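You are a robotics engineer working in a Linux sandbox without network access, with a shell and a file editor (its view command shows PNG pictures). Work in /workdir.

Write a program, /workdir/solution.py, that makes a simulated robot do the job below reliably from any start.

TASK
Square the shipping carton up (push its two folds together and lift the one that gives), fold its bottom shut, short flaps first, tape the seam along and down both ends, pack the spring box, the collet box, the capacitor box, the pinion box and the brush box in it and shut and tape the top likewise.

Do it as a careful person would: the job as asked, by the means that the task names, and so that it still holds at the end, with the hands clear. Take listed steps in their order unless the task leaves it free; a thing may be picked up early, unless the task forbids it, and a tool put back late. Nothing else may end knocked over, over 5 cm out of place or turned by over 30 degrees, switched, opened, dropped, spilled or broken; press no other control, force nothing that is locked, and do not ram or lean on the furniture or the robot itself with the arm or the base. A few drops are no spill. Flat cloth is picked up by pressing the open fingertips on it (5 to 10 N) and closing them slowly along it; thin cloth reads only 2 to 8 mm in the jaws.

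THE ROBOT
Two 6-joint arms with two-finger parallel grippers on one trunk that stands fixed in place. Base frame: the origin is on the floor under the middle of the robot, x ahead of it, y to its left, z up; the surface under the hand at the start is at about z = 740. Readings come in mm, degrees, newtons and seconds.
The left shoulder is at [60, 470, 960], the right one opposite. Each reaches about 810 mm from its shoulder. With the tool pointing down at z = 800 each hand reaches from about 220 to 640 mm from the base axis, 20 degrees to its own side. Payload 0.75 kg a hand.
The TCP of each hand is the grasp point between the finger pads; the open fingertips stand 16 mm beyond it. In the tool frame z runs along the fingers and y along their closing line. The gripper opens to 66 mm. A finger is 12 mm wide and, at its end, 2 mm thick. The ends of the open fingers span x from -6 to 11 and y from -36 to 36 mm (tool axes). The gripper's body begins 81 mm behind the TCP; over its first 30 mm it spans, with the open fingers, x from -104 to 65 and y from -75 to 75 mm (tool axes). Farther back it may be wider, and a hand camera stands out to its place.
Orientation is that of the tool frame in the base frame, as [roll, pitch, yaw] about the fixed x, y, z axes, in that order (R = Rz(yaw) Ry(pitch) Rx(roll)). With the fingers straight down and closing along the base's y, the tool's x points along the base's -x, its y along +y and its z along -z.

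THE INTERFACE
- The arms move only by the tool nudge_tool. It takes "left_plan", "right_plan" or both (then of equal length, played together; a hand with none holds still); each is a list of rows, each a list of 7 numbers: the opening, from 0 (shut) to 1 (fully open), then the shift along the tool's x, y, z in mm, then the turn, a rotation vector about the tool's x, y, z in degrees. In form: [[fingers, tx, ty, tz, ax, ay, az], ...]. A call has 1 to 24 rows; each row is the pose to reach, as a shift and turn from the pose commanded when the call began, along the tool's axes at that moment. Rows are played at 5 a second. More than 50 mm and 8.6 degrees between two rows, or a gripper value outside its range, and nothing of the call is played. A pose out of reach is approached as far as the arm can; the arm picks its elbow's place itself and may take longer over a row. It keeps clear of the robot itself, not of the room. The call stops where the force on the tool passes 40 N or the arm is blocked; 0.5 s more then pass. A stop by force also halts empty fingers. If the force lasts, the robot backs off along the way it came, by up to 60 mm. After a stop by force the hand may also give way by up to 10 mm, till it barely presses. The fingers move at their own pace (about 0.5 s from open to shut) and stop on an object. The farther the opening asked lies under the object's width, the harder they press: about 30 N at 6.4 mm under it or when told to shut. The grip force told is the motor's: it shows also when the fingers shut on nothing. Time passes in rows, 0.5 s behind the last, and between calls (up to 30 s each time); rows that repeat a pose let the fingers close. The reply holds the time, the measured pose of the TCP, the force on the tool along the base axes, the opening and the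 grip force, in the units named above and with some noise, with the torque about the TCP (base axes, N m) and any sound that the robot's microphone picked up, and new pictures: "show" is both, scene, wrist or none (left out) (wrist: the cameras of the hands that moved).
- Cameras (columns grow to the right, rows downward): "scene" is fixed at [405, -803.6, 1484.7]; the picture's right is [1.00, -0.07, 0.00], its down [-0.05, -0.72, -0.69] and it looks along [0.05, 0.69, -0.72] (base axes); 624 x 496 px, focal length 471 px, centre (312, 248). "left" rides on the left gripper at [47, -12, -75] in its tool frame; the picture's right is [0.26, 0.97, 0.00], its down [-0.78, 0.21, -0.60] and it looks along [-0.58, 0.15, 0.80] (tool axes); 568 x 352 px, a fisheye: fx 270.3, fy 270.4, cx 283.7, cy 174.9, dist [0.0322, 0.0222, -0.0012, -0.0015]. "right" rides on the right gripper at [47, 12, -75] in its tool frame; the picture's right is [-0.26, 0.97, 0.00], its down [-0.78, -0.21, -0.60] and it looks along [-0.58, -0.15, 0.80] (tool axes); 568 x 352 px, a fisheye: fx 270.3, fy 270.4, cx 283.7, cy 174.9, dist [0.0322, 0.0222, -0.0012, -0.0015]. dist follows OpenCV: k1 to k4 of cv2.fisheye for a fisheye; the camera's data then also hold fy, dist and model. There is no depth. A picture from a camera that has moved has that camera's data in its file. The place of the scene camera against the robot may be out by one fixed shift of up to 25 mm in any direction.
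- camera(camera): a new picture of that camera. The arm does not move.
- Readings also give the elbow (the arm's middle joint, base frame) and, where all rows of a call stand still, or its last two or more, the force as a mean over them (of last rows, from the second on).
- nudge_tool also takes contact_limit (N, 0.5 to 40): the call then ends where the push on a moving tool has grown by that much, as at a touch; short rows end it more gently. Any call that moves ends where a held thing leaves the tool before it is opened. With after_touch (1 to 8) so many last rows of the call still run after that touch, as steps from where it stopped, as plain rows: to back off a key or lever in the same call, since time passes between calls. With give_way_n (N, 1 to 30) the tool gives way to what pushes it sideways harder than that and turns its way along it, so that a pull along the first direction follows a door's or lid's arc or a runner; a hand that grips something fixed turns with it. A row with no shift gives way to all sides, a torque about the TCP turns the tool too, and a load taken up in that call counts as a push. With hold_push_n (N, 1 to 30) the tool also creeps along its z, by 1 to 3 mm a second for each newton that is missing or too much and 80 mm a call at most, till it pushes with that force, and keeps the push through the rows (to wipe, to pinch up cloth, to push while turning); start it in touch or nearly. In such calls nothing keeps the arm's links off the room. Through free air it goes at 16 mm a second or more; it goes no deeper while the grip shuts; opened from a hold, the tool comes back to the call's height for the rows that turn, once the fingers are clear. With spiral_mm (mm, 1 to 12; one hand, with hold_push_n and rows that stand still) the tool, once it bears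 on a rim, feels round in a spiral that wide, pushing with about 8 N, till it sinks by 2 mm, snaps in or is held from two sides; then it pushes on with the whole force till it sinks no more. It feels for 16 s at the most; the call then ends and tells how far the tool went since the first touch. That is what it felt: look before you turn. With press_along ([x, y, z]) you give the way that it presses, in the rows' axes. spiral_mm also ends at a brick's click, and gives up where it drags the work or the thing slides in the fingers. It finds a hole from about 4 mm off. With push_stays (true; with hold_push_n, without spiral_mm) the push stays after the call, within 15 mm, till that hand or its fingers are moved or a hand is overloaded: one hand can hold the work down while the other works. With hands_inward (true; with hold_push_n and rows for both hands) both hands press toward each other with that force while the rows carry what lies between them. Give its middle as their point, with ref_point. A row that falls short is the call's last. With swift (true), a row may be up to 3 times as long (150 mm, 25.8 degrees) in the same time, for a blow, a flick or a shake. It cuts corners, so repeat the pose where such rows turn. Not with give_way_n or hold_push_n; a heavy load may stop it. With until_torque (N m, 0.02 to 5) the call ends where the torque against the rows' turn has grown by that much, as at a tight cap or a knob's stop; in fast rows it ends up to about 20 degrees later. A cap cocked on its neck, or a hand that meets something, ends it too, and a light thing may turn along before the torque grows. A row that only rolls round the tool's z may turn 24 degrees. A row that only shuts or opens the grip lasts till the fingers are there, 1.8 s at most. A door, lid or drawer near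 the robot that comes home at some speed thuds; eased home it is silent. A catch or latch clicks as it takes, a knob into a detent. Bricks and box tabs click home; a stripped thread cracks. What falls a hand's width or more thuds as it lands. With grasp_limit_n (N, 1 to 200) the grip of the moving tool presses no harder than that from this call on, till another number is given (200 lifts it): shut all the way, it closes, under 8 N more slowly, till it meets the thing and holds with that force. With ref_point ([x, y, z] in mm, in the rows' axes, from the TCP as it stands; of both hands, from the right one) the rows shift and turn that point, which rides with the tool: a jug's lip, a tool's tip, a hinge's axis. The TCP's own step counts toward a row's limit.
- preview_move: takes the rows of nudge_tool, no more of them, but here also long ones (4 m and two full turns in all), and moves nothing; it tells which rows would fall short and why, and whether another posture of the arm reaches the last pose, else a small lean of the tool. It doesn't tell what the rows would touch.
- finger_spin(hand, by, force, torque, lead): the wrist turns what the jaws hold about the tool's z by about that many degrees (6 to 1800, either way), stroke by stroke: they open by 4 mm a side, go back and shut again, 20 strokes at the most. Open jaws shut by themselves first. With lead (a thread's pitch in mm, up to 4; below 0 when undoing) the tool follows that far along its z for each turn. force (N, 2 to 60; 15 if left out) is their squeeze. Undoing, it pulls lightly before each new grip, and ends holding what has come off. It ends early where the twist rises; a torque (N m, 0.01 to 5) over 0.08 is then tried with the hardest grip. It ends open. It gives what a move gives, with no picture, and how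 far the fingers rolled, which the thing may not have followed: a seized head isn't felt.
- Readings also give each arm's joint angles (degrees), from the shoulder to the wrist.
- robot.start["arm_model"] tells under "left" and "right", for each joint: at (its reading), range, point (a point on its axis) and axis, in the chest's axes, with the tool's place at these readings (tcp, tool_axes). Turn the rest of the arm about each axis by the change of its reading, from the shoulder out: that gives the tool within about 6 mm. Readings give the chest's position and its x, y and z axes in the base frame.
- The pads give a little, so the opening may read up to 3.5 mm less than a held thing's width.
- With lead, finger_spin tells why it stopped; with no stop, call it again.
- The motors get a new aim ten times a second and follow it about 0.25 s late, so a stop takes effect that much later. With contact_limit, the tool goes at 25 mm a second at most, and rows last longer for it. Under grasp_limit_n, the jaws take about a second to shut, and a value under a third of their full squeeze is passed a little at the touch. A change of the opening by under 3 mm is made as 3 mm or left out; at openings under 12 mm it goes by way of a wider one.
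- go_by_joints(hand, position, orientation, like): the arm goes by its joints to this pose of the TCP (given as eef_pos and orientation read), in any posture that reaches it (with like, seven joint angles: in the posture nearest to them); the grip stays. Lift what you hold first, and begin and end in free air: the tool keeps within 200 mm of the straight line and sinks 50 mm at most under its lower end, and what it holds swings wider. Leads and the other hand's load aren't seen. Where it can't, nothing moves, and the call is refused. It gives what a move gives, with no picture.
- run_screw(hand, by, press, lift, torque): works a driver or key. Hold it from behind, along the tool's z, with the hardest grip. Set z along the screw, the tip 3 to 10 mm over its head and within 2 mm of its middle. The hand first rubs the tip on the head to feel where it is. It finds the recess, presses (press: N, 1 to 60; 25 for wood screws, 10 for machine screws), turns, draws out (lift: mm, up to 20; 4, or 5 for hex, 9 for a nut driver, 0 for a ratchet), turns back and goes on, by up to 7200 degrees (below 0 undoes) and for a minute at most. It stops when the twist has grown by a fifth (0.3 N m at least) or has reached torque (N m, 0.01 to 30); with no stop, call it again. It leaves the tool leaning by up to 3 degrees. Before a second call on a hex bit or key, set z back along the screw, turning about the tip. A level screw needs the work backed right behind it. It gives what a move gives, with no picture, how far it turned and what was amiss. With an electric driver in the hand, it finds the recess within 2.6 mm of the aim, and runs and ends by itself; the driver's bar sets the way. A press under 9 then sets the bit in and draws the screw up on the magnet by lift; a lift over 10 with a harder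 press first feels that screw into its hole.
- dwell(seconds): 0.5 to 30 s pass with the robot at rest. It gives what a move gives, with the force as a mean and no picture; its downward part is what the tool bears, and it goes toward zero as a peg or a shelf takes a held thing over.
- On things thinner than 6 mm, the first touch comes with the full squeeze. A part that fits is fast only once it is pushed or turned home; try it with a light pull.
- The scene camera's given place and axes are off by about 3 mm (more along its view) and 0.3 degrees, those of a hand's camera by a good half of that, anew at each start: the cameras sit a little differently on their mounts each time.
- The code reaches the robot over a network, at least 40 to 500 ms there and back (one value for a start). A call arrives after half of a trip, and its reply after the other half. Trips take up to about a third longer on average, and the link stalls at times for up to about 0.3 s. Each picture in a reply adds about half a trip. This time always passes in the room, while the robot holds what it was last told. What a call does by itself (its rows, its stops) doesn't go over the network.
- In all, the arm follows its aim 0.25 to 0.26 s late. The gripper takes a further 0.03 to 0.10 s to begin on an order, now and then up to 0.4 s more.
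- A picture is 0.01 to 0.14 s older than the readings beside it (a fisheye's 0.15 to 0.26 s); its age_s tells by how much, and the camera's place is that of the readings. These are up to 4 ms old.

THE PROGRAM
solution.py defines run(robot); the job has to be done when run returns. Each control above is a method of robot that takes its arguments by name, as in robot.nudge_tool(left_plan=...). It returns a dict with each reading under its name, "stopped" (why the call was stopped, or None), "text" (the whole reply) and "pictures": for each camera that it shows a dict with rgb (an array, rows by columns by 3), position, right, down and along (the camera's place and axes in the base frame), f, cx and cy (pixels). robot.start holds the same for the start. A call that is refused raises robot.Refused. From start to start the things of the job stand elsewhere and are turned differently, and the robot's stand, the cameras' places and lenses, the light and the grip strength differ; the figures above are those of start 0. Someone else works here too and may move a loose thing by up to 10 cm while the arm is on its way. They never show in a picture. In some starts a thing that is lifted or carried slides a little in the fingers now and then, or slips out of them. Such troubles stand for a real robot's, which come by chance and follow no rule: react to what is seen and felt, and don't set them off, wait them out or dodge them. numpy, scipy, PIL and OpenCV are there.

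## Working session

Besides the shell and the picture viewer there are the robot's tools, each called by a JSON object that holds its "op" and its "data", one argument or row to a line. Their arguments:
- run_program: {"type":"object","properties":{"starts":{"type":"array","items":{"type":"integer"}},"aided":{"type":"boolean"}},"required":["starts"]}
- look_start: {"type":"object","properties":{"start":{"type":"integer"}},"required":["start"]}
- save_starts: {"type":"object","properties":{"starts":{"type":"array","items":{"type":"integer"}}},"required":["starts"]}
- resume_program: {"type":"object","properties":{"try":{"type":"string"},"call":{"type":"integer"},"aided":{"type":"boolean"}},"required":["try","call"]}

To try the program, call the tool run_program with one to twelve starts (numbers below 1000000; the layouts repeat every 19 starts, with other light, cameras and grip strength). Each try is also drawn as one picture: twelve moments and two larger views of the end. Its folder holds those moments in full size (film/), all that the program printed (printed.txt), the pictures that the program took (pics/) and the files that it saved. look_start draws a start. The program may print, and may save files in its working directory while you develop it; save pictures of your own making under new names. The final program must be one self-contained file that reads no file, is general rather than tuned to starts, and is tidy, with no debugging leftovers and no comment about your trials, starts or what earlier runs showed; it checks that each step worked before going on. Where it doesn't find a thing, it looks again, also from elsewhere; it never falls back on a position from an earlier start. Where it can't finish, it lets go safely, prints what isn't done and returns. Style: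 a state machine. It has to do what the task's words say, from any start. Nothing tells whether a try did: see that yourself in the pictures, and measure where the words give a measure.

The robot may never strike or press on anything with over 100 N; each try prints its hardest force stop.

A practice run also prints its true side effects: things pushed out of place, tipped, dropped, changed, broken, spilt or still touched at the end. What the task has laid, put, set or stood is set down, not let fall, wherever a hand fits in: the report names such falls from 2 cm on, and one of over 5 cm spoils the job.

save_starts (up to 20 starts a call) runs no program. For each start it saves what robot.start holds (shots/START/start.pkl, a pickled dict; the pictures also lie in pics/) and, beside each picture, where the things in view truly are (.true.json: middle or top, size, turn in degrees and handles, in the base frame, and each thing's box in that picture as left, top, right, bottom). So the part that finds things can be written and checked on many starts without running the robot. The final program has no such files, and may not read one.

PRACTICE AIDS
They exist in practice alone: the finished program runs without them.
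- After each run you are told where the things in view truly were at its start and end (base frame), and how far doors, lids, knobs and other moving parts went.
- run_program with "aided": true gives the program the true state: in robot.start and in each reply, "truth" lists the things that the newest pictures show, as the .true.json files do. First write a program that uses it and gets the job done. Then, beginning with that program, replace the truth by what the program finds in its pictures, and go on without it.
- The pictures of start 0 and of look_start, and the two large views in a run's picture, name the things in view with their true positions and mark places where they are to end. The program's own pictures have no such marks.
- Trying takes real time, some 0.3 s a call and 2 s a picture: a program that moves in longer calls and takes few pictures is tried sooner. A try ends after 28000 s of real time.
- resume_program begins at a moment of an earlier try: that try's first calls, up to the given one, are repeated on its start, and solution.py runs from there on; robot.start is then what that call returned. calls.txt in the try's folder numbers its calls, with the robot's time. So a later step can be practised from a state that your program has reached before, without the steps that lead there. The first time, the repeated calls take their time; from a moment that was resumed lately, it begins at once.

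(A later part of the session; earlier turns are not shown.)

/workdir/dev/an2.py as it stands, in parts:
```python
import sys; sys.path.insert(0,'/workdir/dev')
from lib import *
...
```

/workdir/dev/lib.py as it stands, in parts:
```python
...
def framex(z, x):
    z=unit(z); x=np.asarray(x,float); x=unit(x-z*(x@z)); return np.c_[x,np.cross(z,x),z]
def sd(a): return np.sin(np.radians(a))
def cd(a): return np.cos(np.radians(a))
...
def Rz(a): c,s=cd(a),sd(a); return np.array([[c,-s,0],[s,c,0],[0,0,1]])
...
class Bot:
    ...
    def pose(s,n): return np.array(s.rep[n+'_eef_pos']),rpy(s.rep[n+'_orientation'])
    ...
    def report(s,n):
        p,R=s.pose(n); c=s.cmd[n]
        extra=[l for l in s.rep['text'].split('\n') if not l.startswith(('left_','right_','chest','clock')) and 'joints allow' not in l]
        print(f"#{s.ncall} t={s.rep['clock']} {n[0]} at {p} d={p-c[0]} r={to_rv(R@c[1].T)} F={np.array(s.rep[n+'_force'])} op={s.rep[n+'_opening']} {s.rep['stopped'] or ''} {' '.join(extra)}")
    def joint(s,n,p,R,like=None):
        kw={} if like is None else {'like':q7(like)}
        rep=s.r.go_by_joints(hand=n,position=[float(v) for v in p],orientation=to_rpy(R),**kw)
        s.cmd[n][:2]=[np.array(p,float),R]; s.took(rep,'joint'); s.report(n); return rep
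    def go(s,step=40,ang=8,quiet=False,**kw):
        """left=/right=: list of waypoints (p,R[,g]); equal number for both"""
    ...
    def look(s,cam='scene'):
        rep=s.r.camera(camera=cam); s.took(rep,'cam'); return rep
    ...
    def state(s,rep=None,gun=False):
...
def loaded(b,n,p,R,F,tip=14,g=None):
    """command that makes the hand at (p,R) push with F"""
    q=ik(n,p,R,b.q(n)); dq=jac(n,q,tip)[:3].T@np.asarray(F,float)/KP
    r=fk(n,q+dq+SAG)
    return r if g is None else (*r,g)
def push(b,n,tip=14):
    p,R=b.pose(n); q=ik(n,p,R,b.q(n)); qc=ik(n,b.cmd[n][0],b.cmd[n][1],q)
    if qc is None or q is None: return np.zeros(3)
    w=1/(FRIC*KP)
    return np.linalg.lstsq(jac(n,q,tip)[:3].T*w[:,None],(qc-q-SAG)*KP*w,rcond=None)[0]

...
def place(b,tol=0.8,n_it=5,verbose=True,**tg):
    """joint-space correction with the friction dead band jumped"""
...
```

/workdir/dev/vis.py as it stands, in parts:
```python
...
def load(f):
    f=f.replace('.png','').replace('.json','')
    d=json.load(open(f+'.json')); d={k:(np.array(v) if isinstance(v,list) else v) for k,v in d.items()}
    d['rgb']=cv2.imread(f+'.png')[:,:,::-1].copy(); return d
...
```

View /workdir/start0/pics/000_scene.png

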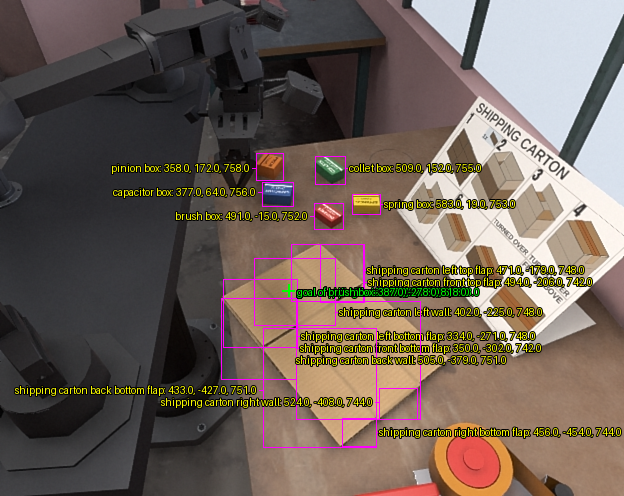

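```bash
cd /workdir && ls shots/18/pics && python3 -c "
import json
for t in json.load(open('shots/18/pics/000_scene.true.json')): print(t)
"; cat dev/vis.py; cat dev/mont.py; ls runs/008_start18; cat runs/008_start18/printed.txt | tail -30
```

```text
000_left.json
000_left.png
000_left.true.json
000_right.json
000_right.png
000_right.true.json
000_scene.json
000_scene.png
000_scene.true.json
time_s
things
import numpy as np, json, cv2
from lib import *
def load(f):
    f=f.replace('.png','').replace('.json','')
    d=json.load(open(f+'.json')); d={k:(np.array(v) if isinstance(v,list) else v) for k,v in d.items()}
    d['rgb']=cv2.imread(f+'.png')[:,:,::-1].copy(); return d
def camR(c):
    M=np.c_[c['right'],c['down'],c['along']]; u,_,v=np.linalg.svd(M); return u@v
def proj(c,P,R=None,t=None):
    R=camR(c) if R is None else R; t=c['position'] if t is None else t
    v=(np.atleast_2d(P)-t)@R
    if 'dist' in c:
        r=np.hypot(v[:,0],v[:,1])+1e-9; th=np.arctan2(r,v[:,2]); k=c['dist']; t2=np.minimum(th,1.6)**2
        d=th*(1+t2*(k[0]+t2*(k[1]+t2*(k[2]+t2*k[3]))))
        return np.c_[c['cx']+c['f']*d*v[:,0]/r,c['cy']+c['fy']*d*v[:,1]/r]
    return np.c_[c['cx']+c['f']*v[:,0]/v[:,2],c['cy']+c['f']*v[:,1]/v[:,2]]
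def rays(c,uv,R=None):
    R=camR(c) if R is None else R; uv=np.atleast_2d(uv).astype(float)
    x=(uv[:,0]-c['cx'])/c['f']; y=(uv[:,1]-c['cy'])/c.get('fy',c['f'])
    if 'dist' in c:
        d=np.hypot(x,y)+1e-9; th=d.copy(); k=c['dist']
        for i in range(12):
            t2=th*th; th=d/(1+t2*(k[0]+t2*(k[1]+t2*(k[2]+t2*k[3]))))
        v=np.c_[np.sin(th)*x/d,np.sin(th)*y/d,np.cos(th)]
    else:
        v=np.c_[x,y,np.ones(len(x))]; v/=np.linalg.norm(v,axis=1)[:,None]
    return v@R.T
def onplane(c,uv,z,R=None,t=None):
    t=c['position'] if t is None else t
    r=rays(c,uv,R); return t+r*((z-t[2])/r[:,2])[:,None]
def draw(im,c,segs,col=(0,255,0),s=1,R=None,t=None):
    for a,b in segs:
        uv=proj(c,np.linspace(a,b,12),R,t)
        if np.abs(uv).max()<5000: cv2.polylines(im,[np.round((uv+0.5)*s*16-8).astype(np.int32)],False,col,1,cv2.LINE_AA,4)
def boxsegs(c,size,yaw):
    R=Rz(yaw); h=np.array(size)/2; P=lambda a,b,d:np.array(c)+R@(h*[a,b,d]); S=[]
    for a,b,a2,b2 in((1,1,1,-1),(1,-1,-1,-1),(-1,-1,-1,1),(-1,1,1,1)):
        S+=[(P(a,b,1),P(a2,b2,1)),(P(a,b,-1),P(a2,b2,-1)),(P(a,b,1),P(a,b,-1))]
    return S
def truthsegs(th):
    S=[]
    for t in th:
        if t['name'].endswith(' box'): S+=boxsegs(t['centre'],t['size'],t['yaw'])
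        if t['name']=='shipping carton':
            S+=boxsegs(np.array(t['centre'])+Rz(t['yaw'])@[75,0,9],[370,246,0],t['yaw'])
    return S
import sys,glob
from PIL import Image, ImageDraw
def mont(files,out,cols=3,scale=1.0):
    ims=[Image.open(f).convert('RGB') for f in files]
    w=int(max(i.width for i in ims)*scale); h=int(max(i.height for i in ims)*scale)
    rows=(len(ims)+cols-1)//cols
    M=Image.new('RGB',(w*min(cols,len(ims)),h*rows))
    for j,(im,f) in enumerate(zip(ims,files)):
        im=im.resize((int(im.width*scale),int(im.height*scale)),Image.LANCZOS)
        ImageDraw.Draw(im).text((3,3),f.split('/')[-1],fill=(255,255,0))
        M.paste(im,((j%cols)*w,(j//cols)*h))
    M.save(out)
if __name__=='__main__':
    mont(sys.argv[4:],sys.argv[1],int(sys.argv[2]),float(sys.argv[3]))
calls.txt
film
film.png
log.pkl
pics
printed.txt
solution.py
#1 t=1.5 l at [455.9  94.3 864.1] d=[ -7.1   3.8 -10.9] r=[ 1.4  1.5 -0.2] F=[-9.1  8.1  0.6] op=65.9  
#2 t=3.5 r at [ 459.8 -324.4  867.8] d=[ -3.2   0.8 -11.6] r=[-0.6  1.7  0.1] F=[ 9.3  1.3 -2.3] op=65.9  
   settled left [ 2.8 -0.2 -0.4] # 7
   settled right [-0.2 -0.2 -1. ] # 7
#10 C[464.0, -44.0, 742.0] yaw-90.0 tilt0 RW=2 LW=2 RTF=-0 BW=178 LTF=0 LBF=0 RBF=-0 BTF=0 BBF=0 
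   F 3 [ 1.9 -4.9 -5. ] [ 0.5  4.  -3.1] [ 1.5 -1.2  0.5] [ 2.8 -1.8  2. ] [  0.7 -17.9  -7.2]
#11 C[465.0, -44.0, 742.0] yaw-90.0 tilt0 RW=2 LW=2 RTF=-0 BW=178 LTF=0 LBF=0 RBF=-0 BTF=0 BBF=0 
   F 6 [ 1.1 -7.2 -8.8] [-0.1  6.8 -3.2] [ 1.7 -0.9  0.5] [ 4.4 -1.3  2.3] [  6.3 -32.4  -9.9]
#12 C[465.0, -44.0, 744.0] yaw-89.0 tilt1 RW=2 LW=2 RTF=-0 BW=178 LTF=0 LBF=0 RBF=-0 BTF=0 BBF=0 
   F 6 [ 0.9 -7.1 -9.1] [-2.2  5.6 -0.4] [ 1.6 -0.8  0.5] [ 4.8 -1.5  9.5] [  6.9 -32.9 -18.1]
#13 C[465.0, -43.0, 749.0] yaw-89.0 tilt4 RW=2 LW=2 RTF=-0 BW=178 LTF=0 LBF=0 RBF=-0 BTF=0 BBF=0 
   F 6 [ 0.7 -7.  -9.3] [-1.9  5.8 -2. ] [ 1.6 -0.8  0.5] [ 5.3 -0.4 25.6] [  7.6 -32.2 -17.3]
#14 C[465.0, -43.0, 749.0] yaw-89.0 tilt4 RW=2 LW=2 RTF=-0 BW=178 LTF=0 LBF=0 RBF=-0 BTF=0 BBF=0 
   F 9 [  0.9 -10.3 -11.3] [-1.5  9.1 -3.6] [ 1.5 -0.5  0.6] [ 5.9 -0.1 27.8] [ 12.6 -47.  -18.5]
#15 C[466.0, -44.0, 742.0] yaw-89.0 tilt0 LW=13 RW=13 BW=167 RTF=-0 LTF=0 LBF=0 RBF=-0 BTF=0 BBF=-0 
   F 12 [  0.9 -13.4 -15.5] [-1.9 12.1 -5.3] [ 1.9 -1.3  1. ] [ 8.6  1.2 31.6] [ 20.1 -60.8 -18.3]
#16 C[466.0, -59.0, 742.0] yaw-88.0 tilt0 RW=2 LW=2 BW=178 RBF=-0 LBF=0 LTF=0 BTF=0 BBF=0 FBF=-0 
   F 15 [  0.7 -14.1 -14.6] [-2.2 12.7 -5. ] [ -8.3 -15.1   2.4] [ 6.6 13.5 35.1] [ 23.4 -63.3 -18.4]
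#17 C[460.0, -74.0, 743.0] yaw-85.0 tilt0 BW=178 LW=2 RBF=-0 BBF=0 RTF=-0 LBF=0 BTF=0 LTF=0 FBF=0 
   F 18 [  0.2 -14.1 -14.6] [-2.6 12.3 -3.8] [-21.  -31.8   5.3] [ 2.6 29.4 37.7] [ 25.  -62.  -19.5]
```

```bash
cd /workdir && python3 -c "
import json
for t in json.load(open('shots/18/pics/000_scene.true.json'))['things']: print(t)
"; python3 dev/mont.py view/a.png 2 1.0 runs/008_start18/film/*0[3468]*; ls runs/008_start18/film
```

```text
{'name': 'shipping carton', 'centre': [463.0, -45.0, 742.0], 'size': [220.0, 96.0, 4.0], 'yaw': -90.0, 'tilt': 0, 'foot_top_z': [740.0, 743.0]}
{'name': 'spring box', 'centre': [440.0, 269.0, 753.0], 'size': [60.0, 40.0, 26.0], 'yaw': -82.0, 'tilt': 0, 'foot_top_z': [740.0, 766.0], 'box': [272, 181, 298, 209]}
{'name': 'shipping carton inside', 'top': [421.0, -45.0, 818.0], 'size': [208.0, 138.0], 'yaw': -90.0}
{'name': 'collet box', 'centre': [370.0, 283.0, 755.0], 'size': [70.0, 42.0, 30.0], 'yaw': -106.0, 'tilt': 0, 'foot_top_z': [740.0, 770.0], 'box': [240, 179, 265, 209]}
{'name': 'capacitor box', 'centre': [462.0, 148.0, 756.0], 'size': [66.0, 46.0, 32.0], 'yaw': -169.0, 'tilt': 0, 'foot_top_z': [740.0, 772.0], 'box': [285, 211, 324, 244]}
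{'name': 'pinion box', 'centre': [515.0, 281.0, 758.0], 'size': [50.0, 50.0, 36.0], 'yaw': -7.0, 'tilt': 0, 'foot_top_z': [740.0, 776.0], 'box': [306, 172, 331, 200]}
{'name': 'brush box', 'centre': [593.0, 277.0, 752.0], 'size': [56.0, 36.0, 24.0], 'yaw': 98.0, 'tilt': 0, 'foot_top_z': [740.0, 764.0], 'box': [341, 173, 366, 198]}
{'name': 'shipping carton front bottom flap', 'centre': [377.0, -44.0, 742.0], 'handles': [[347.0, -9.0, 742.0]], 'moves': 'turns', 'axis': [0.01, 1.0, 0.0], 'pivot': [415.0, -45.0, 742.0], 'now': 0.0, 'shut_open': [90.0, 0.0], 'box': [247, 269, 299, 327]}
{'name': 'shipping carton back bottom flap', 'centre': [376.0, -194.0, 751.0], 'handles': [[346.0, -230.0, 751.0]], 'moves': 'turns', 'axis': [-0.01, -1.0, 0.0], 'pivot': [414.0, -195.0, 751.0], 'now': 0.0, 'shut_open': [90.0, 0.0], 'box': [254, 321, 325, 452]}
{'name': 'shipping carton left bottom flap', 'centre': [381.0, -9.0, 748.0], 'handles': [[351.0, -33.0, 749.0]], 'moves': 'turns', 'axis': [-0.01, -1.0, 0.03], 'pivot': [419.0, -10.0, 748.0], 'now': 0.0, 'shut_open': [90.0, 0.0], 'box': [249, 262, 302, 326]}
{'name': 'shipping carton right bottom flap', 'centre': [380.0, -229.0, 744.0], 'handles': [[350.0, -205.0, 744.0]], 'moves': 'turns', 'axis': [0.01, 1.0, -0.03], 'pivot': [418.0, -230.0, 744.0], 'now': -0.0, 'shut_open': [90.0, 0.0], 'box': [272, 443, 324, 454]}
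{'name': 'shipping carton left wall', 'centre': [463.0, -10.0, 748.0], 'moves': 'turns', 'axis': [-1.0, 0.01, 0.0], 'pivot': [463.0, -85.0, 749.0], 'now': 2.0, 'shut_open': [90.0, 0.0], 'box': [289, 255, 355, 319]}
{'name': 'shipping carton back wall', 'centre': [462.0, -195.0, 751.0], 'moves': 'turns', 'axis': [-1.0, 0.01, 0.0], 'pivot': [462.0, -305.0, 749.0], 'now': 178.0, 'shut_open': [90.0, 0.0], 'box': [299, 312, 396, 446]}
{'name': 'shipping carton right wall', 'centre': [462.0, -230.0, 744.0], 'moves': 'turns', 'axis': [-1.0, 0.01, 0.0], 'pivot': [463.0, -155.0, 743.0], 'now': 2.0, 'shut_open': [90.0, 0.0], 'box': [327, 434, 393, 447]}
{'name': 'shipping carton front top flap', 'centre': [550.0, -45.0, 742.0], 'handles': [[579.0, -46.0, 742.0]], 'moves': 'turns', 'axis': [-0.01, -1.0, 0.0], 'pivot': [511.0, -45.0, 742.0], 'now': 0.0, 'shut_open': [90.0, 0.0], 'box': [358, 253, 399, 313]}
{'name': 'shipping carton left top flap', 'centre': [546.0, -10.0, 748.0], 'handles': [[576.0, -10.0, 748.0]], 'moves': 'turns', 'axis': [0.01, 1.0, -0.03], 'pivot': [508.0, -10.0, 748.0], 'now': 0.0, 'shut_open': [90.0, 0.0], 'box': [336, 252, 398, 312]}
00_0s.png
01_6s.png
02_11s.png
03_13s.png
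04_15s.png
05_16s.png
06_16s.png
07_19s.png
08_20s.png
09_23s.png
10_25s.png
11_25s.png
```

{"op": "look_start", "data": {
  "start": 18
}}

```text
clock: 0.0
left_eef_pos: [352.4, 224.3, 1009.1]
left_orientation: [179.2, -1.0, 179.8]
left_force: [-0.1, 0.3, -0.7]
left_ft_torque: [0.0, 0.0, -0.04]
left_opening: 65.9
left_grasp_force: 0.0
left_joint angles: [40.0, 5.8, 0.0, 92.6, 0.1, 82.9, 39.8]
left_elbow: [129.1, 412.0, 1252.0]
right_eef_pos: [339.2, -95.5, 993.6]
right_orientation: [-178.9, -0.8, -179.7]
right_force: [-0.5, -0.5, 0.0]
right_ft_torque: [-0.05, 0.0, 0.02]
right_opening: 65.9
right_grasp_force: 0.0
right_joint angles: [53.3, 23.1, 0.0, 70.6, 0.0, 87.7, 52.9]
right_elbow: [162.9, -332.0, 1213.1]
chest position: [-0.1, -0.0, 960.0]
chest axes: [[1.0, 0.0, 0.0], [0.0, 1.0, 0.0], [0.0, 0.0, 1.0]]
pictures: runs/015_start18/pics/000_scene.png, runs/015_start18/pics/000_right.png, runs/015_start18/pics/000_left.png
```

```bash
cd /workdir && python3 -c "
from PIL import Image
im=Image.open('shots/18/pics/000_scene.png'); print(im.size)
im.resize((im.width*2,im.height*2),Image.LANCZOS).save('view/a.png')
"
```

```text
(624, 496)
```

View /workdir/view/a.png

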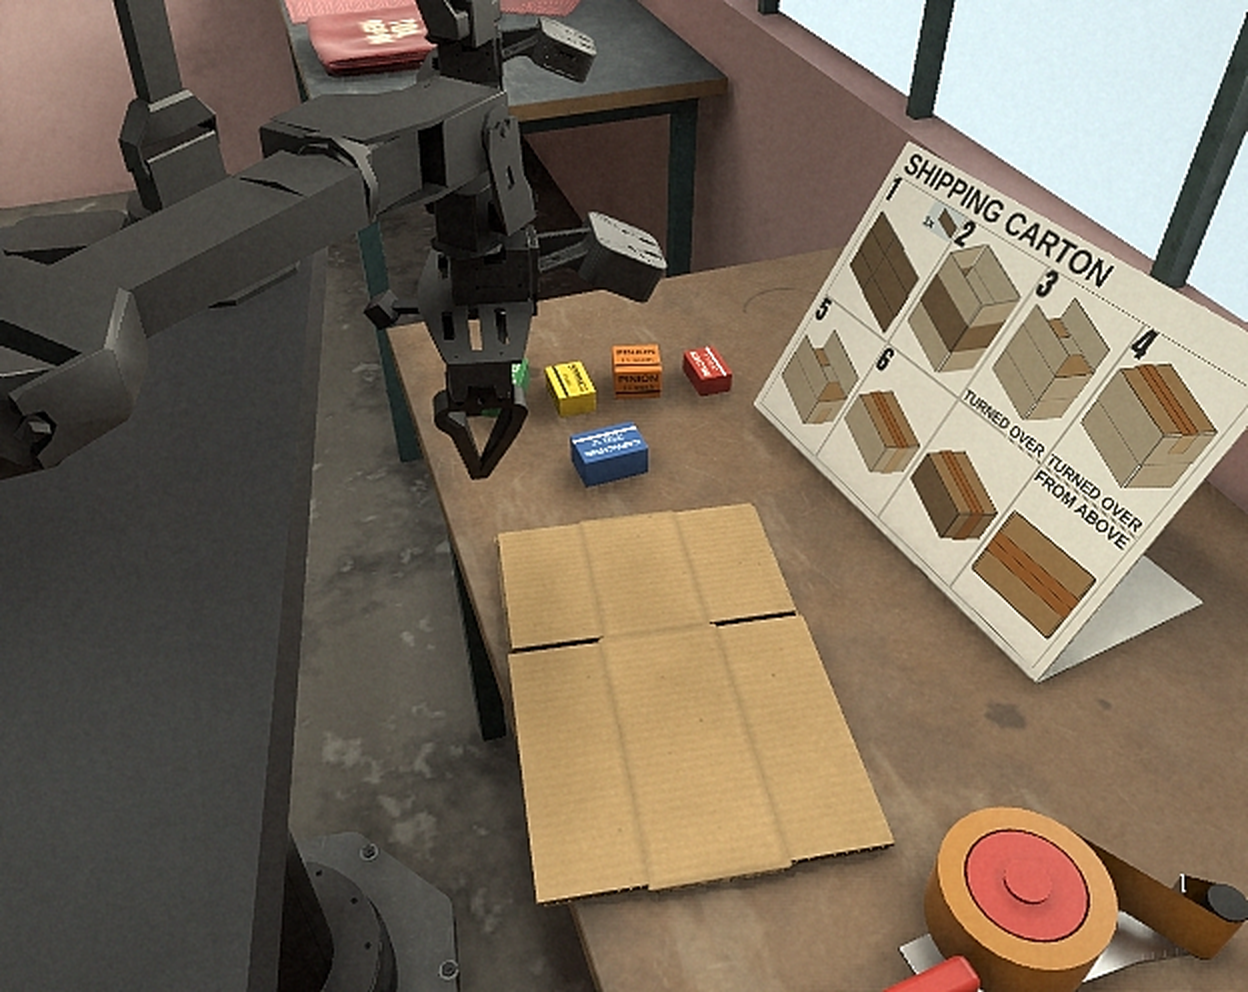

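```bash
cd /workdir && cat >> dev/lib.py <<'EOF'

def touch_down(b,hands,step=2.5,maxn=16):
    """lower until each hand stalls; returns reading heights"""
    hist={n:[b.pose(n)[0][2]] for n in hands}; todo=list(hands)
    for i in range(maxn):
        b.go(quiet=True,**{n:(b.cmd[n][0]-step*Z,None) for n in todo})
        for n in list(todo):
            h=hist[n]; h.append(round(b.pose(n)[0][2],1))
            if h[0]-h[-1]>5 and h[-2]-h[-1]<0.35*step: todo.remove(n)
        if not todo: break
    print('   z',{n:np.array(h) for n,h in hist.items()},'#',b.ncall)
    return {n:h[-1] for n,h in hist.items()}
EOF
cat > solution.py <<'EOF'
import sys; sys.path.insert(0,'/workdir/dev')
from lib import *
def run(robot):
    b=Bot(robot)
    C=np.array([463,-45,740.]); X=np.array([0,-1.,0]); Y=np.cross(Z,X)
    P=lambda x,y,z: C+x*X+y*Y+z*Z
    t=30
    RL=framex(-Z*cd(t)+X*sd(t),-Y); RR=framex(-Z*cd(t)-X*sd(t),-Y)
    ol,orr=3,14
    def tcp(p,R,op):
        y=R[:,1]*np.sign(R[2,1]); return p-16*R[:,2]-(op/2+2)*y
    b.joint('left',tcp(P(-118,0,90),RL,ol),RL)
    b.joint('right',tcp(P(268,0,90),RR,orr),RR)
    b.go(left=(tcp(P(-118,0,50),RL,ol),RL,ol/66),right=(tcp(P(268,0,50),RR,orr),RR,orr/66),quiet=True)
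    place(b,left=(tcp(P(-117,0,25),RL,ol),RL),right=(tcp(P(267,0,30),RR,orr),RR),n_it=3)
    touch_down(b,['left','right'])
    b.report('left'); b.report('right')
    b.look('left'); b.look('right'); b.state()
    pl,_=b.pose('left'); pr,_=b.pose('right')
    for F,h in ((2,0),(4,0),(6,0),(6,10),(6,22),(9,25),(12,25),(15,25),(18,25),(20,25)):
        b.go(quiet=True,step=8,left=loaded(b,'left',pl,RL,F*0.8*X-6*Z),right=loaded(b,'right',pr+h*Z-10*X,RR,-F*X+(2*Z if h else -1*Z)))
        print('  F',F,h,b.pose('left')[0]-pl,b.pose('right')[0]-pr,push(b,'right'),end=' ')
        b.state()
    b.look('left'); b.look('right')
EOF
```

```text
(no output)
```

{"op": "run_program", "data": {
  "starts": [18],
  "aided": true
}}

```text
start 18: the program ran to its end; ended at 38 s after 42 calls; force stops 0; side effects: sp carton is still touched; sp carton back is still touched; sp carton left is still touched; picture: runs/016_start18/film.png
truly, at the start (base frame, mm): shipping carton middle [463.0, -45.0, 742.0], turned -90.0 degrees; spring box middle [440.0, 269.0, 753.0], turned -82.0 degrees; shipping carton inside top [421.0, -45.0, 818.0], turned -90.0 degrees; collet box middle [370.0, 283.0, 755.0], turned -106.0 degrees; capacitor box middle [462.0, 148.0, 756.0], turned -169.0 degrees; pinion box middle [515.0, 281.0, 758.0], turned -7.0 degrees; brush box middle [593.0, 277.0, 752.0], turned 98.0 degrees; shipping carton front bottom flap middle [377.0, -44.0, 742.0], turned to 0.0 degrees (shut 90.0, open 0.0); shipping carton back bottom flap middle [376.0, -194.0, 751.0], turned to 0.0 degrees (shut 90.0, open 0.0); shipping carton left bottom flap middle [381.0, -9.0, 748.0], turned to 0.0 degrees (shut 90.0, open 0.0); shipping carton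 right bottom flap middle [380.0, -229.0, 744.0], turned to -0.0 degrees (shut 90.0, open 0.0); shipping carton left wall middle [463.0, -10.0, 748.0], turned to 2.0 degrees (shut 90.0, open 0.0); shipping carton back wall middle [462.0, -195.0, 751.0], turned to 178.0 degrees (shut 90.0, open 0.0); shipping carton right wall middle [462.0, -230.0, 744.0], turned to 2.0 degrees (shut 90.0, open 0.0); shipping carton front top flap middle [550.0, -45.0, 742.0], turned to 0.0 degrees (shut 90.0, open 0.0); shipping carton left top flap middle [546.0, -10.0, 748.0], turned to 0.0 degrees (shut 90.0, open 0.0)
truly, at the end (base frame, mm): shipping carton middle [463.0, -37.0, 742.0], turned -91.0 degrees; spring box middle [440.0, 269.0, 753.0], turned -82.0 degrees; shipping carton inside top [421.0, -36.0, 818.0], turned -91.0 degrees; collet box middle [370.0, 283.0, 755.0], turned -106.0 degrees; capacitor box middle [462.0, 148.0, 756.0], turned -169.0 degrees; pinion box middle [515.0, 281.0, 758.0], turned -7.0 degrees; brush box middle [593.0, 277.0, 752.0], turned 98.0 degrees; shipping carton left wall middle [464.0, 0.0, 759.0], turned to 10.4 degrees (shut 90.0, open 0.0); shipping carton right wall middle [460.0, -221.0, 755.0], turned to 10.4 degrees (shut 90.0, open 0.0); shipping carton left bottom flap middle [381.0, 1.0, 759.0], turned to 0.0 degrees (shut 90.0, open 0.0); shipping carton left top flap middle [546.0, -2.0, 759.0], turned to 0.0 degrees (shut 90.0, open 0.0); shipping carton back wall middle [461.0, -184.0, 773.0], turned to 169.6 degrees (shut 90.0, open 0.0); shipping carton right bottom flap middle [378.0, -220.0, 755.0], turned to -0.0 degrees (shut 90.0, open 0.0); shipping carton front bottom flap middle [377.0, -35.0, 742.0], turned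 to 0.0 degrees (shut 90.0, open 0.0); shipping carton back top flap middle [547.0, -186.0, 773.0], turned to 0.0 degrees (shut 90.0, open 0.0); shipping carton front top flap middle [549.0, -38.0, 742.0], turned to 0.0 degrees (shut 90.0, open 0.0)
truly, parts that move: shipping carton front bottom flap turns from 90 (shut) to 0 (open) degrees: 0 at the start, 0 to 0 on the way, 0 at the end; shipping carton back bottom flap turns from 90 (shut) to 0 (open) degrees: 0 at the start, 0 to 0 on the way, 0 at the end; shipping carton left bottom flap turns from 90 (shut) to 0 (open) degrees: 0 at the start, 0 to 0 on the way, 0 at the end; shipping carton right bottom flap turns from 90 (shut) to 0 (open) degrees: -0 at the start, -0 to -0 on the way, -0 at the end; shipping carton left wall turns from 90 (shut) to 0 (open) degrees: 2 at the start, 2 to 10.4 on the way, 10.4 at the end; shipping carton back wall turns from 90 (shut) to 0 (open) degrees: 178 at the start, 169.6 to 178 on the way, 169.6 at the end; shipping carton right wall turns from 90 (shut) to 0 (open) degrees: 2 at the start, 2 to 10.4 on the way, 10.4 at the end; shipping carton front top flap turns from 90 (shut) to 0 (open) degrees: 0 at the start, 0 to 0 on the way, 0 at the end
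#1 t=1.6 l at [454.8  88.  831.2] d=[ -8.2   4.  -10.9] r=[ 1.4  1.3 -0.3] F=[-8.5  6.9  1.9] op=65.9  
#2 t=3.5 r at [ 461.6 -328.6  836.8] d=[-1.4  0.2 -2.6] r=[-0.2  0.6  0.2] F=[1.6 1.3 4. ] op=65.9  
   placed left [ 0.2  0.4 -2.6] right [-0.2 -0.6 -1. ] # 6 it 2
   z {'left': array([774.5, 774.4, 774.5, 774.3, 771.9, 770.1, 768.1, 765.4, 762.5, 760.1, 758.6, 758.5]), 'right': array([778.4, 778.3, 776.9, 774.2, 772. , 768.9, 766.8, 764.6, 761.5, 759.9, 756.8, 756. ])} # 17
#17 t=19.9 l at [462.3  82.7 758.5] d=[-2.6  4.7 -2.9] r=[0.6 0.9 0.2] F=[-3.1  3.3  9. ] op=2.7  
#17 t=19.9 r at [ 462.2 -327.6  756. ] d=[-3.2 -2.4 -2. ] r=[-0.2  0.8 -0.4] F=[-4.5 -2.1  9.1] op=13.8  
#20 C[463.0, -45.0, 742.0] yaw-90.0 tilt0 LW=2 RW=2 LBF=0 LTF=0 RTF=-0 RBF=-0 BW=178 FBF=0 FTF=0 
  F 2 0 [ 0.   0.6 -0.2] [-0.4  9.4  0.4] [ 0.7  2.6 -2.6] #22 C[464.0, -42.0, 742.0] yaw-91.0 tilt0 LW=2 RW=2 LBF=0 RTF=-0 LTF=0 RBF=-0 BW=178 BTF=0 FBF=0 
  F 4 0 [-0.1  0.4  0. ] [-0.8 12.8  0.7] [ 1.1  3.3 -2.2] #24 C[464.0, -39.0, 742.0] yaw-91.0 tilt0 LW=2 RW=2 LBF=0 RTF=-0 LTF=0 BW=178 RBF=-0 FBF=0 BTF=0 
  F 6 0 [-0.2  0.3  0.1] [-1.  14.9  0.8] [ 1.2  4.4 -1.4] #26 C[464.0, -37.0, 742.0] yaw-91.0 tilt0 LW=2 RW=2 LBF=0 RTF=-0 LTF=0 BW=178 RBF=-0 FBF=0 BTF=0 
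  F 6 10 [-0.2  0.4  0. ] [-1.8 15.8  4.8] [-0.5  2.6  6.5] #28 C[463.0, -37.0, 743.0] yaw-91.0 tilt1 LW=2 RW=2 LBF=0 RTF=-0 LTF=0 BW=178 RBF=-0 FBF=0 BTF=0 
  F 6 22 [-0.2  0.4  0. ] [-1.4 16.1 15.8] [-0.5  2.4  7.4] #30 C[464.0, -37.0, 747.0] yaw-91.0 tilt3 LW=2 RW=2 LBF=0 LTF=0 BW=178 RBF=-0 FBF=0 FTF=0 BTF=0 
  F 9 25 [-0.1  0.4  0. ] [ 0.1 16.9 20.5] [-1.3  4.9  6. ] #32 C[464.0, -36.0, 748.0] yaw-91.0 tilt3 LW=2 RW=2 LBF=0 LTF=0 BW=178 RBF=-0 FBF=0 FTF=0 BTF=0 
  F 12 25 [-0.1  0.4  0.1] [-0.4 17.2 21.5] [-1.   8.   4.6] #34 C[464.0, -36.0, 748.0] yaw-91.0 tilt3 LW=2 RW=2 LBF=0 LTF=0 BW=178 RBF=-0 FBF=0 FTF=0 BTF=0 
  F 15 25 [-0.2 -0.1  0.2] [-1.8 17.7 22.3] [ 1.6 12.1  1.3] #36 C[463.0, -37.0, 744.0] yaw-91.0 tilt1 LW=7 RW=7 LBF=0 LTF=0 BW=173 RBF=-0 FBF=0 BTF=0 FTF=0 
  F 18 25 [-0.3 -0.3  0.3] [-2.2 18.9 22.4] [ 1.3 14.5  1.2] #38 C[463.0, -37.0, 742.0] yaw-91.0 tilt0 LW=10 RW=10 LBF=0 LTF=0 RTF=-0 BW=170 RBF=-0 FBF=0 BTF=0 
  F 20 25 [-0.3 -0.4  0.3] [-2.1 19.1 22.6] [ 1.7 16.6  0.9] #40 C[463.0, -37.0, 742.0] yaw-91.0 tilt0 LW=10 RW=10 LBF=0 LTF=0 BW=170 RBF=-0 FBF=0 BTF=0 FTF=0
```

```bash
cd /workdir
cat > solution.py <<'EOF'
import sys; sys.path.insert(0,'/workdir/dev')
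from lib import *
def run(robot):
    b=Bot(robot,('016_start18',42))
    C=np.array([463,-37,740.]); X=np.array([0,-1.,0]); Y=np.cross(Z,X)
    P=lambda x,y,z: C+x*X+y*Y+z*Z
    t=30
    RL=framex(-Z*cd(t)+X*sd(t),-Y); RR=framex(-Z*cd(t)-X*sd(t),-Y)
    pl,_=b.pose('left'); pr,_=b.pose('right')
    arc=lambda a,r=150: P(110+r*cd(a),0,3.5+r*sd(a))
    off=pr-arc(10.4); print(off)
    b.go(quiet=True,step=8,left=loaded(b,'left',pl,RL,4*X-6*Z),right=loaded(b,'right',arc(20)+off,RR,-8*X+3*Z)); b.state()
    for a,F in ((30,4),(45,2),(60,1),(75,1)):
        b.go(quiet=True,step=8,right=loaded(b,'right',arc(a,146)+off,RR,-F*X+3*Z)); print(a,b.pose('right')[0]-arc(a)-off,end=' '); b.state()
    p=b.cmd['right'][0]
    for d in (20,40,60,90,120):
        b.go(quiet=True,step=8,right=(p+d*X-0.2*d*Z,None)); print(d,end=' '); b.state()
EOF
```

```text
(no output)
```

{"op": "resume_program", "data": {
  "try": "runs/016_start18",
  "call": 42,
  "aided": true
}}

```text
start 18: the program ran to its end; ended at 59 s after 20 calls; force stops 0; side effects: none; picture: runs/017_start18/film.png
truly, at the start (base frame, mm): shipping carton middle [463.0, -45.0, 742.0], turned -90.0 degrees; spring box middle [440.0, 269.0, 753.0], turned -82.0 degrees; shipping carton inside top [421.0, -45.0, 818.0], turned -90.0 degrees; collet box middle [370.0, 283.0, 755.0], turned -106.0 degrees; capacitor box middle [462.0, 148.0, 756.0], turned -169.0 degrees; pinion box middle [515.0, 281.0, 758.0], turned -7.0 degrees; brush box middle [593.0, 277.0, 752.0], turned 98.0 degrees; shipping carton front bottom flap middle [377.0, -44.0, 742.0], turned to 0.0 degrees (shut 90.0, open 0.0); shipping carton back bottom flap middle [376.0, -194.0, 751.0], turned to 0.0 degrees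 (shut 90.0, open 0.0); shipping carton left bottom flap middle [381.0, -9.0, 748.0], turned to 0.0 degrees (shut 90.0, open 0.0); shipping carton right bottom flap middle [380.0, -229.0, 744.0], turned to -0.0 degrees (shut 90.0, open 0.0); shipping carton left wall middle [463.0, -10.0, 748.0], turned to 2.0 degrees (shut 90.0, open 0.0); shipping carton back wall middle [462.0, -195.0, 751.0], turned to 178.0 degrees (shut 90.0, open 0.0); shipping carton right wall middle [462.0, -230.0, 744.0], turned to 2.0 degrees (shut 90.0, open 0.0); shipping carton front top flap middle [550.0, -45.0, 742.0], turned to 0.0 degrees (shut 90.0, open 0.0); shipping carton left top flap middle [546.0, -10.0, 748.0], turned to 0.0 degrees (shut 90.0, open 0.0)
truly, at the end (base frame, mm): shipping carton middle [463.0, -39.0, 742.0], turned -91.0 degrees; spring box middle [440.0, 269.0, 753.0], turned -82.0 degrees; shipping carton inside top [421.0, -38.0, 818.0], turned -91.0 degrees; collet box middle [370.0, 283.0, 755.0], turned -106.0 degrees; capacitor box middle [462.0, 148.0, 756.0], turned -169.0 degrees; pinion box middle [515.0, 281.0, 758.0], turned -7.0 degrees; brush box middle [593.0, 277.0, 752.0], turned 98.0 degrees; shipping carton left wall middle [464.0, 4.0, 776.0], turned to 24.1 degrees (shut 90.0, open 0.0); shipping carton left bottom flap middle [381.0, 5.0, 776.0], turned to 0.0 degrees (shut 90.0, open 0.0); shipping carton left top flap middle [546.0, 2.0, 776.0], turned to 0.0 degrees (shut 90.0, open 0.0); shipping carton right wall middle [460.0, -218.0, 773.0], turned to 24.1 degrees (shut 90.0, open 0.0); shipping carton front bottom flap middle [377.0, -37.0, 742.0], turned to 0.0 degrees (shut 90.0, open 0.0); shipping carton back wall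 middle [461.0, -176.0, 807.0], turned to 155.9 degrees (shut 90.0, open 0.0); shipping carton right top flap middle [542.0, -219.0, 773.0], turned to -0.0 degrees (shut 90.0, open 0.0); shipping carton right bottom flap middle [377.0, -216.0, 773.0], turned to -0.0 degrees (shut 90.0, open 0.0); shipping carton back top flap middle [547.0, -177.0, 807.0], turned to 0.0 degrees (shut 90.0, open 0.0)
truly, parts that move: shipping carton front bottom flap turns from 90 (shut) to 0 (open) degrees: 0 at the start, 0 to 0 on the way, 0 at the end; shipping carton back bottom flap turns from 90 (shut) to 0 (open) degrees: 0 at the start, 0 to 0 on the way, 0 at the end; shipping carton left bottom flap turns from 90 (shut) to 0 (open) degrees: 0 at the start, 0 to 0 on the way, 0 at the end; shipping carton right bottom flap turns from 90 (shut) to 0 (open) degrees: -0 at the start, -0 to -0 on the way, -0 at the end; shipping carton left wall turns from 90 (shut) to 0 (open) degrees: 2 at the start, 2 to 75.2 on the way, 24.1 at the end; shipping carton back wall turns from 90 (shut) to 0 (open) degrees: 178 at the start, 104.8 to 178 on the way, 155.9 at the end; shipping carton right wall turns from 90 (shut) to 0 (open) degrees: 2 at the start, 2 to 75.2 on the way, 24.1 at the end; shipping carton front top flap turns from 90 (shut) to 0 (open) degrees: 0 at the start, 0 to 0 on the way, 0 at the end
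[ -2.8 -13.9   8.5]
#44 C[464.0, -37.0, 744.0] yaw-90.0 tilt1 LW=15 RW=15 LBF=0 LTF=0 BW=165 RBF=-0 FBF=0 FTF=0 BTF=0 
30 [  3.4 -11.6  -9.9] #46 C[464.0, -36.0, 750.0] yaw-90.0 tilt4 LW=15 RW=15 LBF=0 LTF=0 BW=165 RBF=-0 FBF=0 BTF=0 BBF=0 
45 [ 3.8 -8.  -8.4] #48 C[464.0, -37.0, 742.0] yaw-90.0 tilt0 LW=41 RW=41 LBF=0 LTF=0 BW=139 RBF=-0 FBF=0 BTF=0 BBF=0 
60 [ 6.4 -9.6 -6.7] #50 C[465.0, -37.0, 742.0] yaw-90.0 tilt0 LW=57 RW=57 LBF=0 LTF=0 RBF=-0 BW=123 FBF=0 BTF=0 BBF=0 
75 [ 3.8 -3.8 -1.7] #52 C[464.0, -39.0, 743.0] yaw-91.0 tilt0 LW=75 RW=75 LBF=0 LTF=0 RTF=-0 RBF=-0 BW=105 FBF=0 BTF=0 
20 #54 C[464.0, -39.0, 743.0] yaw-91.0 tilt0 LW=70 RW=70 LBF=0 LTF=0 RTF=-0 RBF=-0 BW=110 FBF=0 BTF=0 
40 #56 C[463.0, -39.0, 743.0] yaw-91.0 tilt0 LW=62 RW=62 LBF=0 LTF=0 RTF=-0 RBF=-0 BW=118 FBF=0 BTF=0 
60 #58 C[463.0, -39.0, 747.0] yaw-91.0 tilt3 LW=50 RW=50 LBF=0 LTF=0 RBF=-0 BW=130 FBF=0 BTF=0 BBF=0 
90 #60 C[463.0, -39.0, 742.0] yaw-91.0 tilt0 LW=24 LBF=0 LTF=0 RW=24 BW=156 RTF=-0 FBF=0 RBF=-0 BTF=0 
120 #62 C[463.0, -39.0, 742.0] yaw-91.0 tilt0 LW=24 LBF=0 LTF=0 RW=24 FBF=0 BW=156 RBF=-0 BTF=0 BBF=0
```

```bash
cd /workdir && ls view | head -50; grep -l "tape" shots/*/pics/*.true.json | head -30; python3 -c "
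import json,glob
for f in sorted(glob.glob('shots/*/pics/000_scene.true.json')):
    for t in json.load(open(f))['things']:
        if 'tape' in t['name']: print(f.split('/')[1],t)
" | head -8
```

```text
a.png
b.png
m0.png
m12.png
m18.png
m6.png
s0.png
shots/11/pics/000_left.true.json
shots/11/pics/000_right.true.json
shots/11/pics/000_scene.true.json
shots/12/pics/000_left.true.json
shots/12/pics/000_right.true.json
shots/12/pics/000_scene.true.json
shots/13/pics/000_left.true.json
shots/13/pics/000_right.true.json
shots/13/pics/000_scene.true.json
11 {'name': 'red tape gun', 'centre': [657.0, -518.0, 769.0], 'size': [307.0, 125.0, 58.0], 'yaw': 24.0, 'tilt': 0, 'foot_top_z': [740.0, 798.0], 'handles': [[579.0, -572.0, 769.0]], 'box': [414, 168, 516, 213]}
12 {'name': 'red tape gun', 'centre': [676.0, -638.0, 769.0], 'size': [307.0, 125.0, 58.0], 'yaw': 2.0, 'tilt': 0, 'foot_top_z': [740.0, 798.0], 'handles': [[583.0, -658.0, 769.0]], 'box': [343, 71, 437, 151]}
13 {'name': 'red tape gun', 'centre': [552.0, -537.0, 769.0], 'size': [307.0, 125.0, 58.0], 'yaw': 14.0, 'tilt': 0, 'foot_top_z': [740.0, 798.0], 'handles': [[465.0, -576.0, 769.0]], 'box': [447, 118, 585, 200]}
```

```bash
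cd /workdir && python3 - <<'EOF'
import json,glob
for s in range(19):
    T={}
    for f in glob.glob(f'shots/{s}/pics/*.true.json'):
        for t in json.load(open(f))['things']: T[t['name']]=t
    c=T['shipping carton']; g=T.get('red tape gun'); sc=json.load(open(f'shots/{s}/pics/000_scene.json'))
    print(s,c['centre'][:2],c['yaw'],g and (g['centre'][:2],g['yaw']),[T[k]['centre'][:2] for k in T if k.endswith(' box')],[round(v) for v in sc['position']])
EOF
cat > solution.py <<'EOF'
import sys; sys.path.insert(0,'/workdir/dev')
from lib import *
def run(robot):
    b=Bot(robot)
    g=b.truth['red tape gun']; G=np.array(g['centre']); gx=Rz(g['yaw'])[:,0]; gy=np.cross(Z,gx)
    P=lambda x,y,z: G+x*gx+y*gy+z*Z
    for p,R in ((P(-60,0,170),framex(-Z,-gx)),(P(-20,0,110),framex(-Z,-gx)),(P(60,0,70),framex(-Z*cd(20)+gx*sd(20),-gx)),(P(-90,-10,70),framex(-Z,-gx)),(P(70,-70,60),framex(-Z,-gy+-0.5*gx)),(P(70,80,60),framex(-Z,gy-0.5*gx))):
        try:
            b.joint('right',p,R); b.look('right')
        except robot.Refused as e: print(e)
EOF
```

```text
0 [422.0, -254.0] -56.0 None [[583.0, 19.0], [509.0, 152.0], [377.0, 64.0], [358.0, 172.0], [491.0, -15.0]] [405, -804, 1485]
1 [499.0, -151.0] -73.0 None [[354.0, 261.0], [385.0, 162.0], [387.0, 47.0], [475.0, 183.0], [551.0, 96.0]] [-384, 692, 1911]
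2 [418.0, -123.0] -68.0 None [[561.0, 25.0], [368.0, 153.0], [404.0, 54.0], [285.0, 187.0], [524.0, 211.0]] [334, -1327, 1903]
3 [446.0, -96.0] -85.0 None [[297.0, 55.0], [335.0, 126.0], [292.0, -123.0], [427.0, 125.0], [501.0, 120.0]] [-455, 463, 2175]
4 [471.0, -193.0] -95.0 None [[531.0, 100.0], [452.0, 56.0], [357.0, 45.0], [302.0, -48.0], [323.0, 176.0]] [241, -853, 1468]
5 [411.0, -121.0] -48.0 None [[374.0, 194.0], [292.0, 251.0], [305.0, 105.0], [607.0, 109.0], [522.0, 89.0]] [241, -748, 1364]
6 [468.0, -57.0] -81.0 None [[525.0, 141.0], [333.0, 118.0], [486.0, 237.0], [308.0, 254.0], [421.0, 142.0]] [238, -676, 1452]Traceback (most recent call last):
  File "<stdin>", line 6, in <module>
KeyError: 'shipping carton'
```

{"op": "run_program", "data": {
  "starts": [13],
  "aided": true
}}

```text
start 13: the program ran to its end; ended at 12 s after 12 calls; force stops 0; side effects: none; picture: runs/018_start13/film.png
truly, at the start (base frame, mm): shipping carton middle [468.0, -157.0, 742.0], turned -81.0 degrees; spring box middle [299.0, 15.0, 753.0], turned -166.0 degrees; shipping carton inside top [426.0, -164.0, 818.0], turned -81.0 degrees; collet box middle [334.0, 137.0, 755.0], turned 130.0 degrees; capacitor box middle [383.0, 19.0, 756.0], turned -81.0 degrees; pinion box middle [474.0, 189.0, 758.0], turned -179.0 degrees; brush box middle [493.0, 88.0, 752.0], turned -100.0 degrees; shipping carton back bottom flap middle [406.0, -319.0, 751.0], turned to 0.0 degrees (shut 90.0, open 0.0); shipping carton front bottom flap middle [382.0, -171.0, 742.0], turned to 0.0 degrees (shut 90.0, open 0.0); shipping carton back wall middle [491.0, -305.0, 751.0], turned to 178.0 degrees (shut 90.0, open 0.0); shipping carton left bottom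 flap middle [381.0, -135.0, 748.0], turned to 0.0 degrees (shut 90.0, open 0.0); shipping carton left wall middle [462.0, -122.0, 748.0], turned to 2.0 degrees (shut 90.0, open 0.0); shipping carton back top flap middle [576.0, -292.0, 751.0], turned to 0.0 degrees (shut 90.0, open 0.0); shipping carton front top flap middle [553.0, -144.0, 742.0], turned to 0.0 degrees (shut 90.0, open 0.0); shipping carton left top flap middle [544.0, -110.0, 748.0], turned to 0.0 degrees (shut 90.0, open 0.0); red tape gun middle [552.0, -537.0, 769.0], turned 14.0 degrees
truly, at the end (base frame, mm): shipping carton middle [463.0, -151.0, 742.0], turned -79.0 degrees; spring box middle [299.0, 15.0, 753.0], turned -166.0 degrees; shipping carton inside top [421.0, -159.0, 818.0], turned -79.0 degrees; collet box middle [334.0, 137.0, 755.0], turned 130.0 degrees; capacitor box middle [383.0, 19.0, 756.0], turned -81.0 degrees; pinion box middle [474.0, 189.0, 758.0], turned -179.0 degrees; brush box middle [493.0, 88.0, 752.0], turned -100.0 degrees; red tape gun middle [558.0, -471.0, 769.0], turned 29.0 degrees; shipping carton right top flap middle [578.0, -318.0, 744.0], turned to -0.0 degrees (shut 90.0, open 0.0); shipping carton right wall middle [497.0, -333.0, 744.0], turned to 2.0 degrees (shut 90.0, open 0.0); shipping carton back top flap middle [575.0, -283.0, 751.0], turned to 0.0 degrees (shut 90.0, open 0.0); shipping carton back wall middle [491.0, -299.0, 751.0], turned to 178.0 degrees (shut 90.0, open 0.0); shipping carton right bottom flap middle [416.0, -349.0, 744.0], turned to -0.0 degrees (shut 90.0, open 0.0); shipping carton back bottom flap middle [406.0, -315.0, 751.0], turned to 0.0 degrees (shut 90.0, open 0.0); shipping carton left bottom flap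 middle [375.0, -132.0, 748.0], turned to 0.0 degrees (shut 90.0, open 0.0); shipping carton front top flap middle [548.0, -135.0, 742.0], turned to 0.0 degrees (shut 90.0, open 0.0)
truly, parts that move: shipping carton back bottom flap turns from 90 (shut) to 0 (open) degrees: 0 at the start, 0 to 0 on the way, 0 at the end; shipping carton front bottom flap turns from 90 (shut) to 0 (open) degrees: 0 at the start, 0 to 0 on the way, 0 at the end; shipping carton back wall turns from 90 (shut) to 0 (open) degrees: 178 at the start, 178 to 178 on the way, 178 at the end; shipping carton left bottom flap turns from 90 (shut) to 0 (open) degrees: 0 at the start, 0 to 0 on the way, 0 at the end; shipping carton left wall turns from 90 (shut) to 0 (open) degrees: 2 at the start, 2 to 2 on the way, 2 at the end; shipping carton back top flap turns from 90 (shut) to 0 (open) degrees: 0 at the start, 0 to 0 on the way, 0 at the end; shipping carton front top flap turns from 90 (shut) to 0 (open) degrees: 0 at the start, 0 to 0 on the way, 0 at the end; shipping carton left top flap turns from 90 (shut) to 0 (open) degrees: 0 at the start, 0 to 0 on the way, 0 at the end
#1 t=1.7 r at [ 492.3 -551.7  935.6] d=[-1.5 -0.2 -3.4] r=[-0.1  0.5 -0.3] F=[ 1.6 -1.3  3.4] op=66.0  
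#3 t=3.1 r at [ 525.3 -542.9  871. ] d=[-7.3 -1.1 -8. ] r=[0.1 1.5 0.1] F=[-10.3   1.2   0.7] op=66.0  
#5 t=4.7 r at [ 602.1 -524.5  829.1] d=[-8.1 -2.  -9.9] r=[ 0.1  1.9 -0.6] F=[-9.9  1.6  2.1] op=66.0  
#7 t=6.3 r at [ 465.2 -566.3  826.7] d=[ -1.9   2.2 -12.3] r=[0.7 1.4 0.1] F=[ 9.5 -1.8 -3.4] op=66.0  
#9 t=8.8 r at [ 631.4 -589.7  817.9] d=[ -5.5  -1.7 -11.1] r=[ 0.2  1.4 -0.6] F=[-19.2   4.7  -0.1] op=66.0  
#11 t=11.7 r at [ 595.5 -448.   810.2] d=[ -5.1  -5.6 -18.8] r=[-0.3  2.1  0.2] F=[15.6 -0.3 -2.6] op=66.0
```

```bash
cd /workdir && ls runs/018_start13/pics && python3 dev/mont.py view/a.png 2 1.3 $(ls runs/018_start13/pics/*right.png | tail -6)
```

```text
000_left.json
000_left.png
000_right.json
000_right.png
000_scene.json
000_scene.png
002_right.json
002_right.png
004_right.json
004_right.png
006_right.json
006_right.png
009_right.json
009_right.png
011_right.json
011_right.png
014_right.json
014_right.png
```

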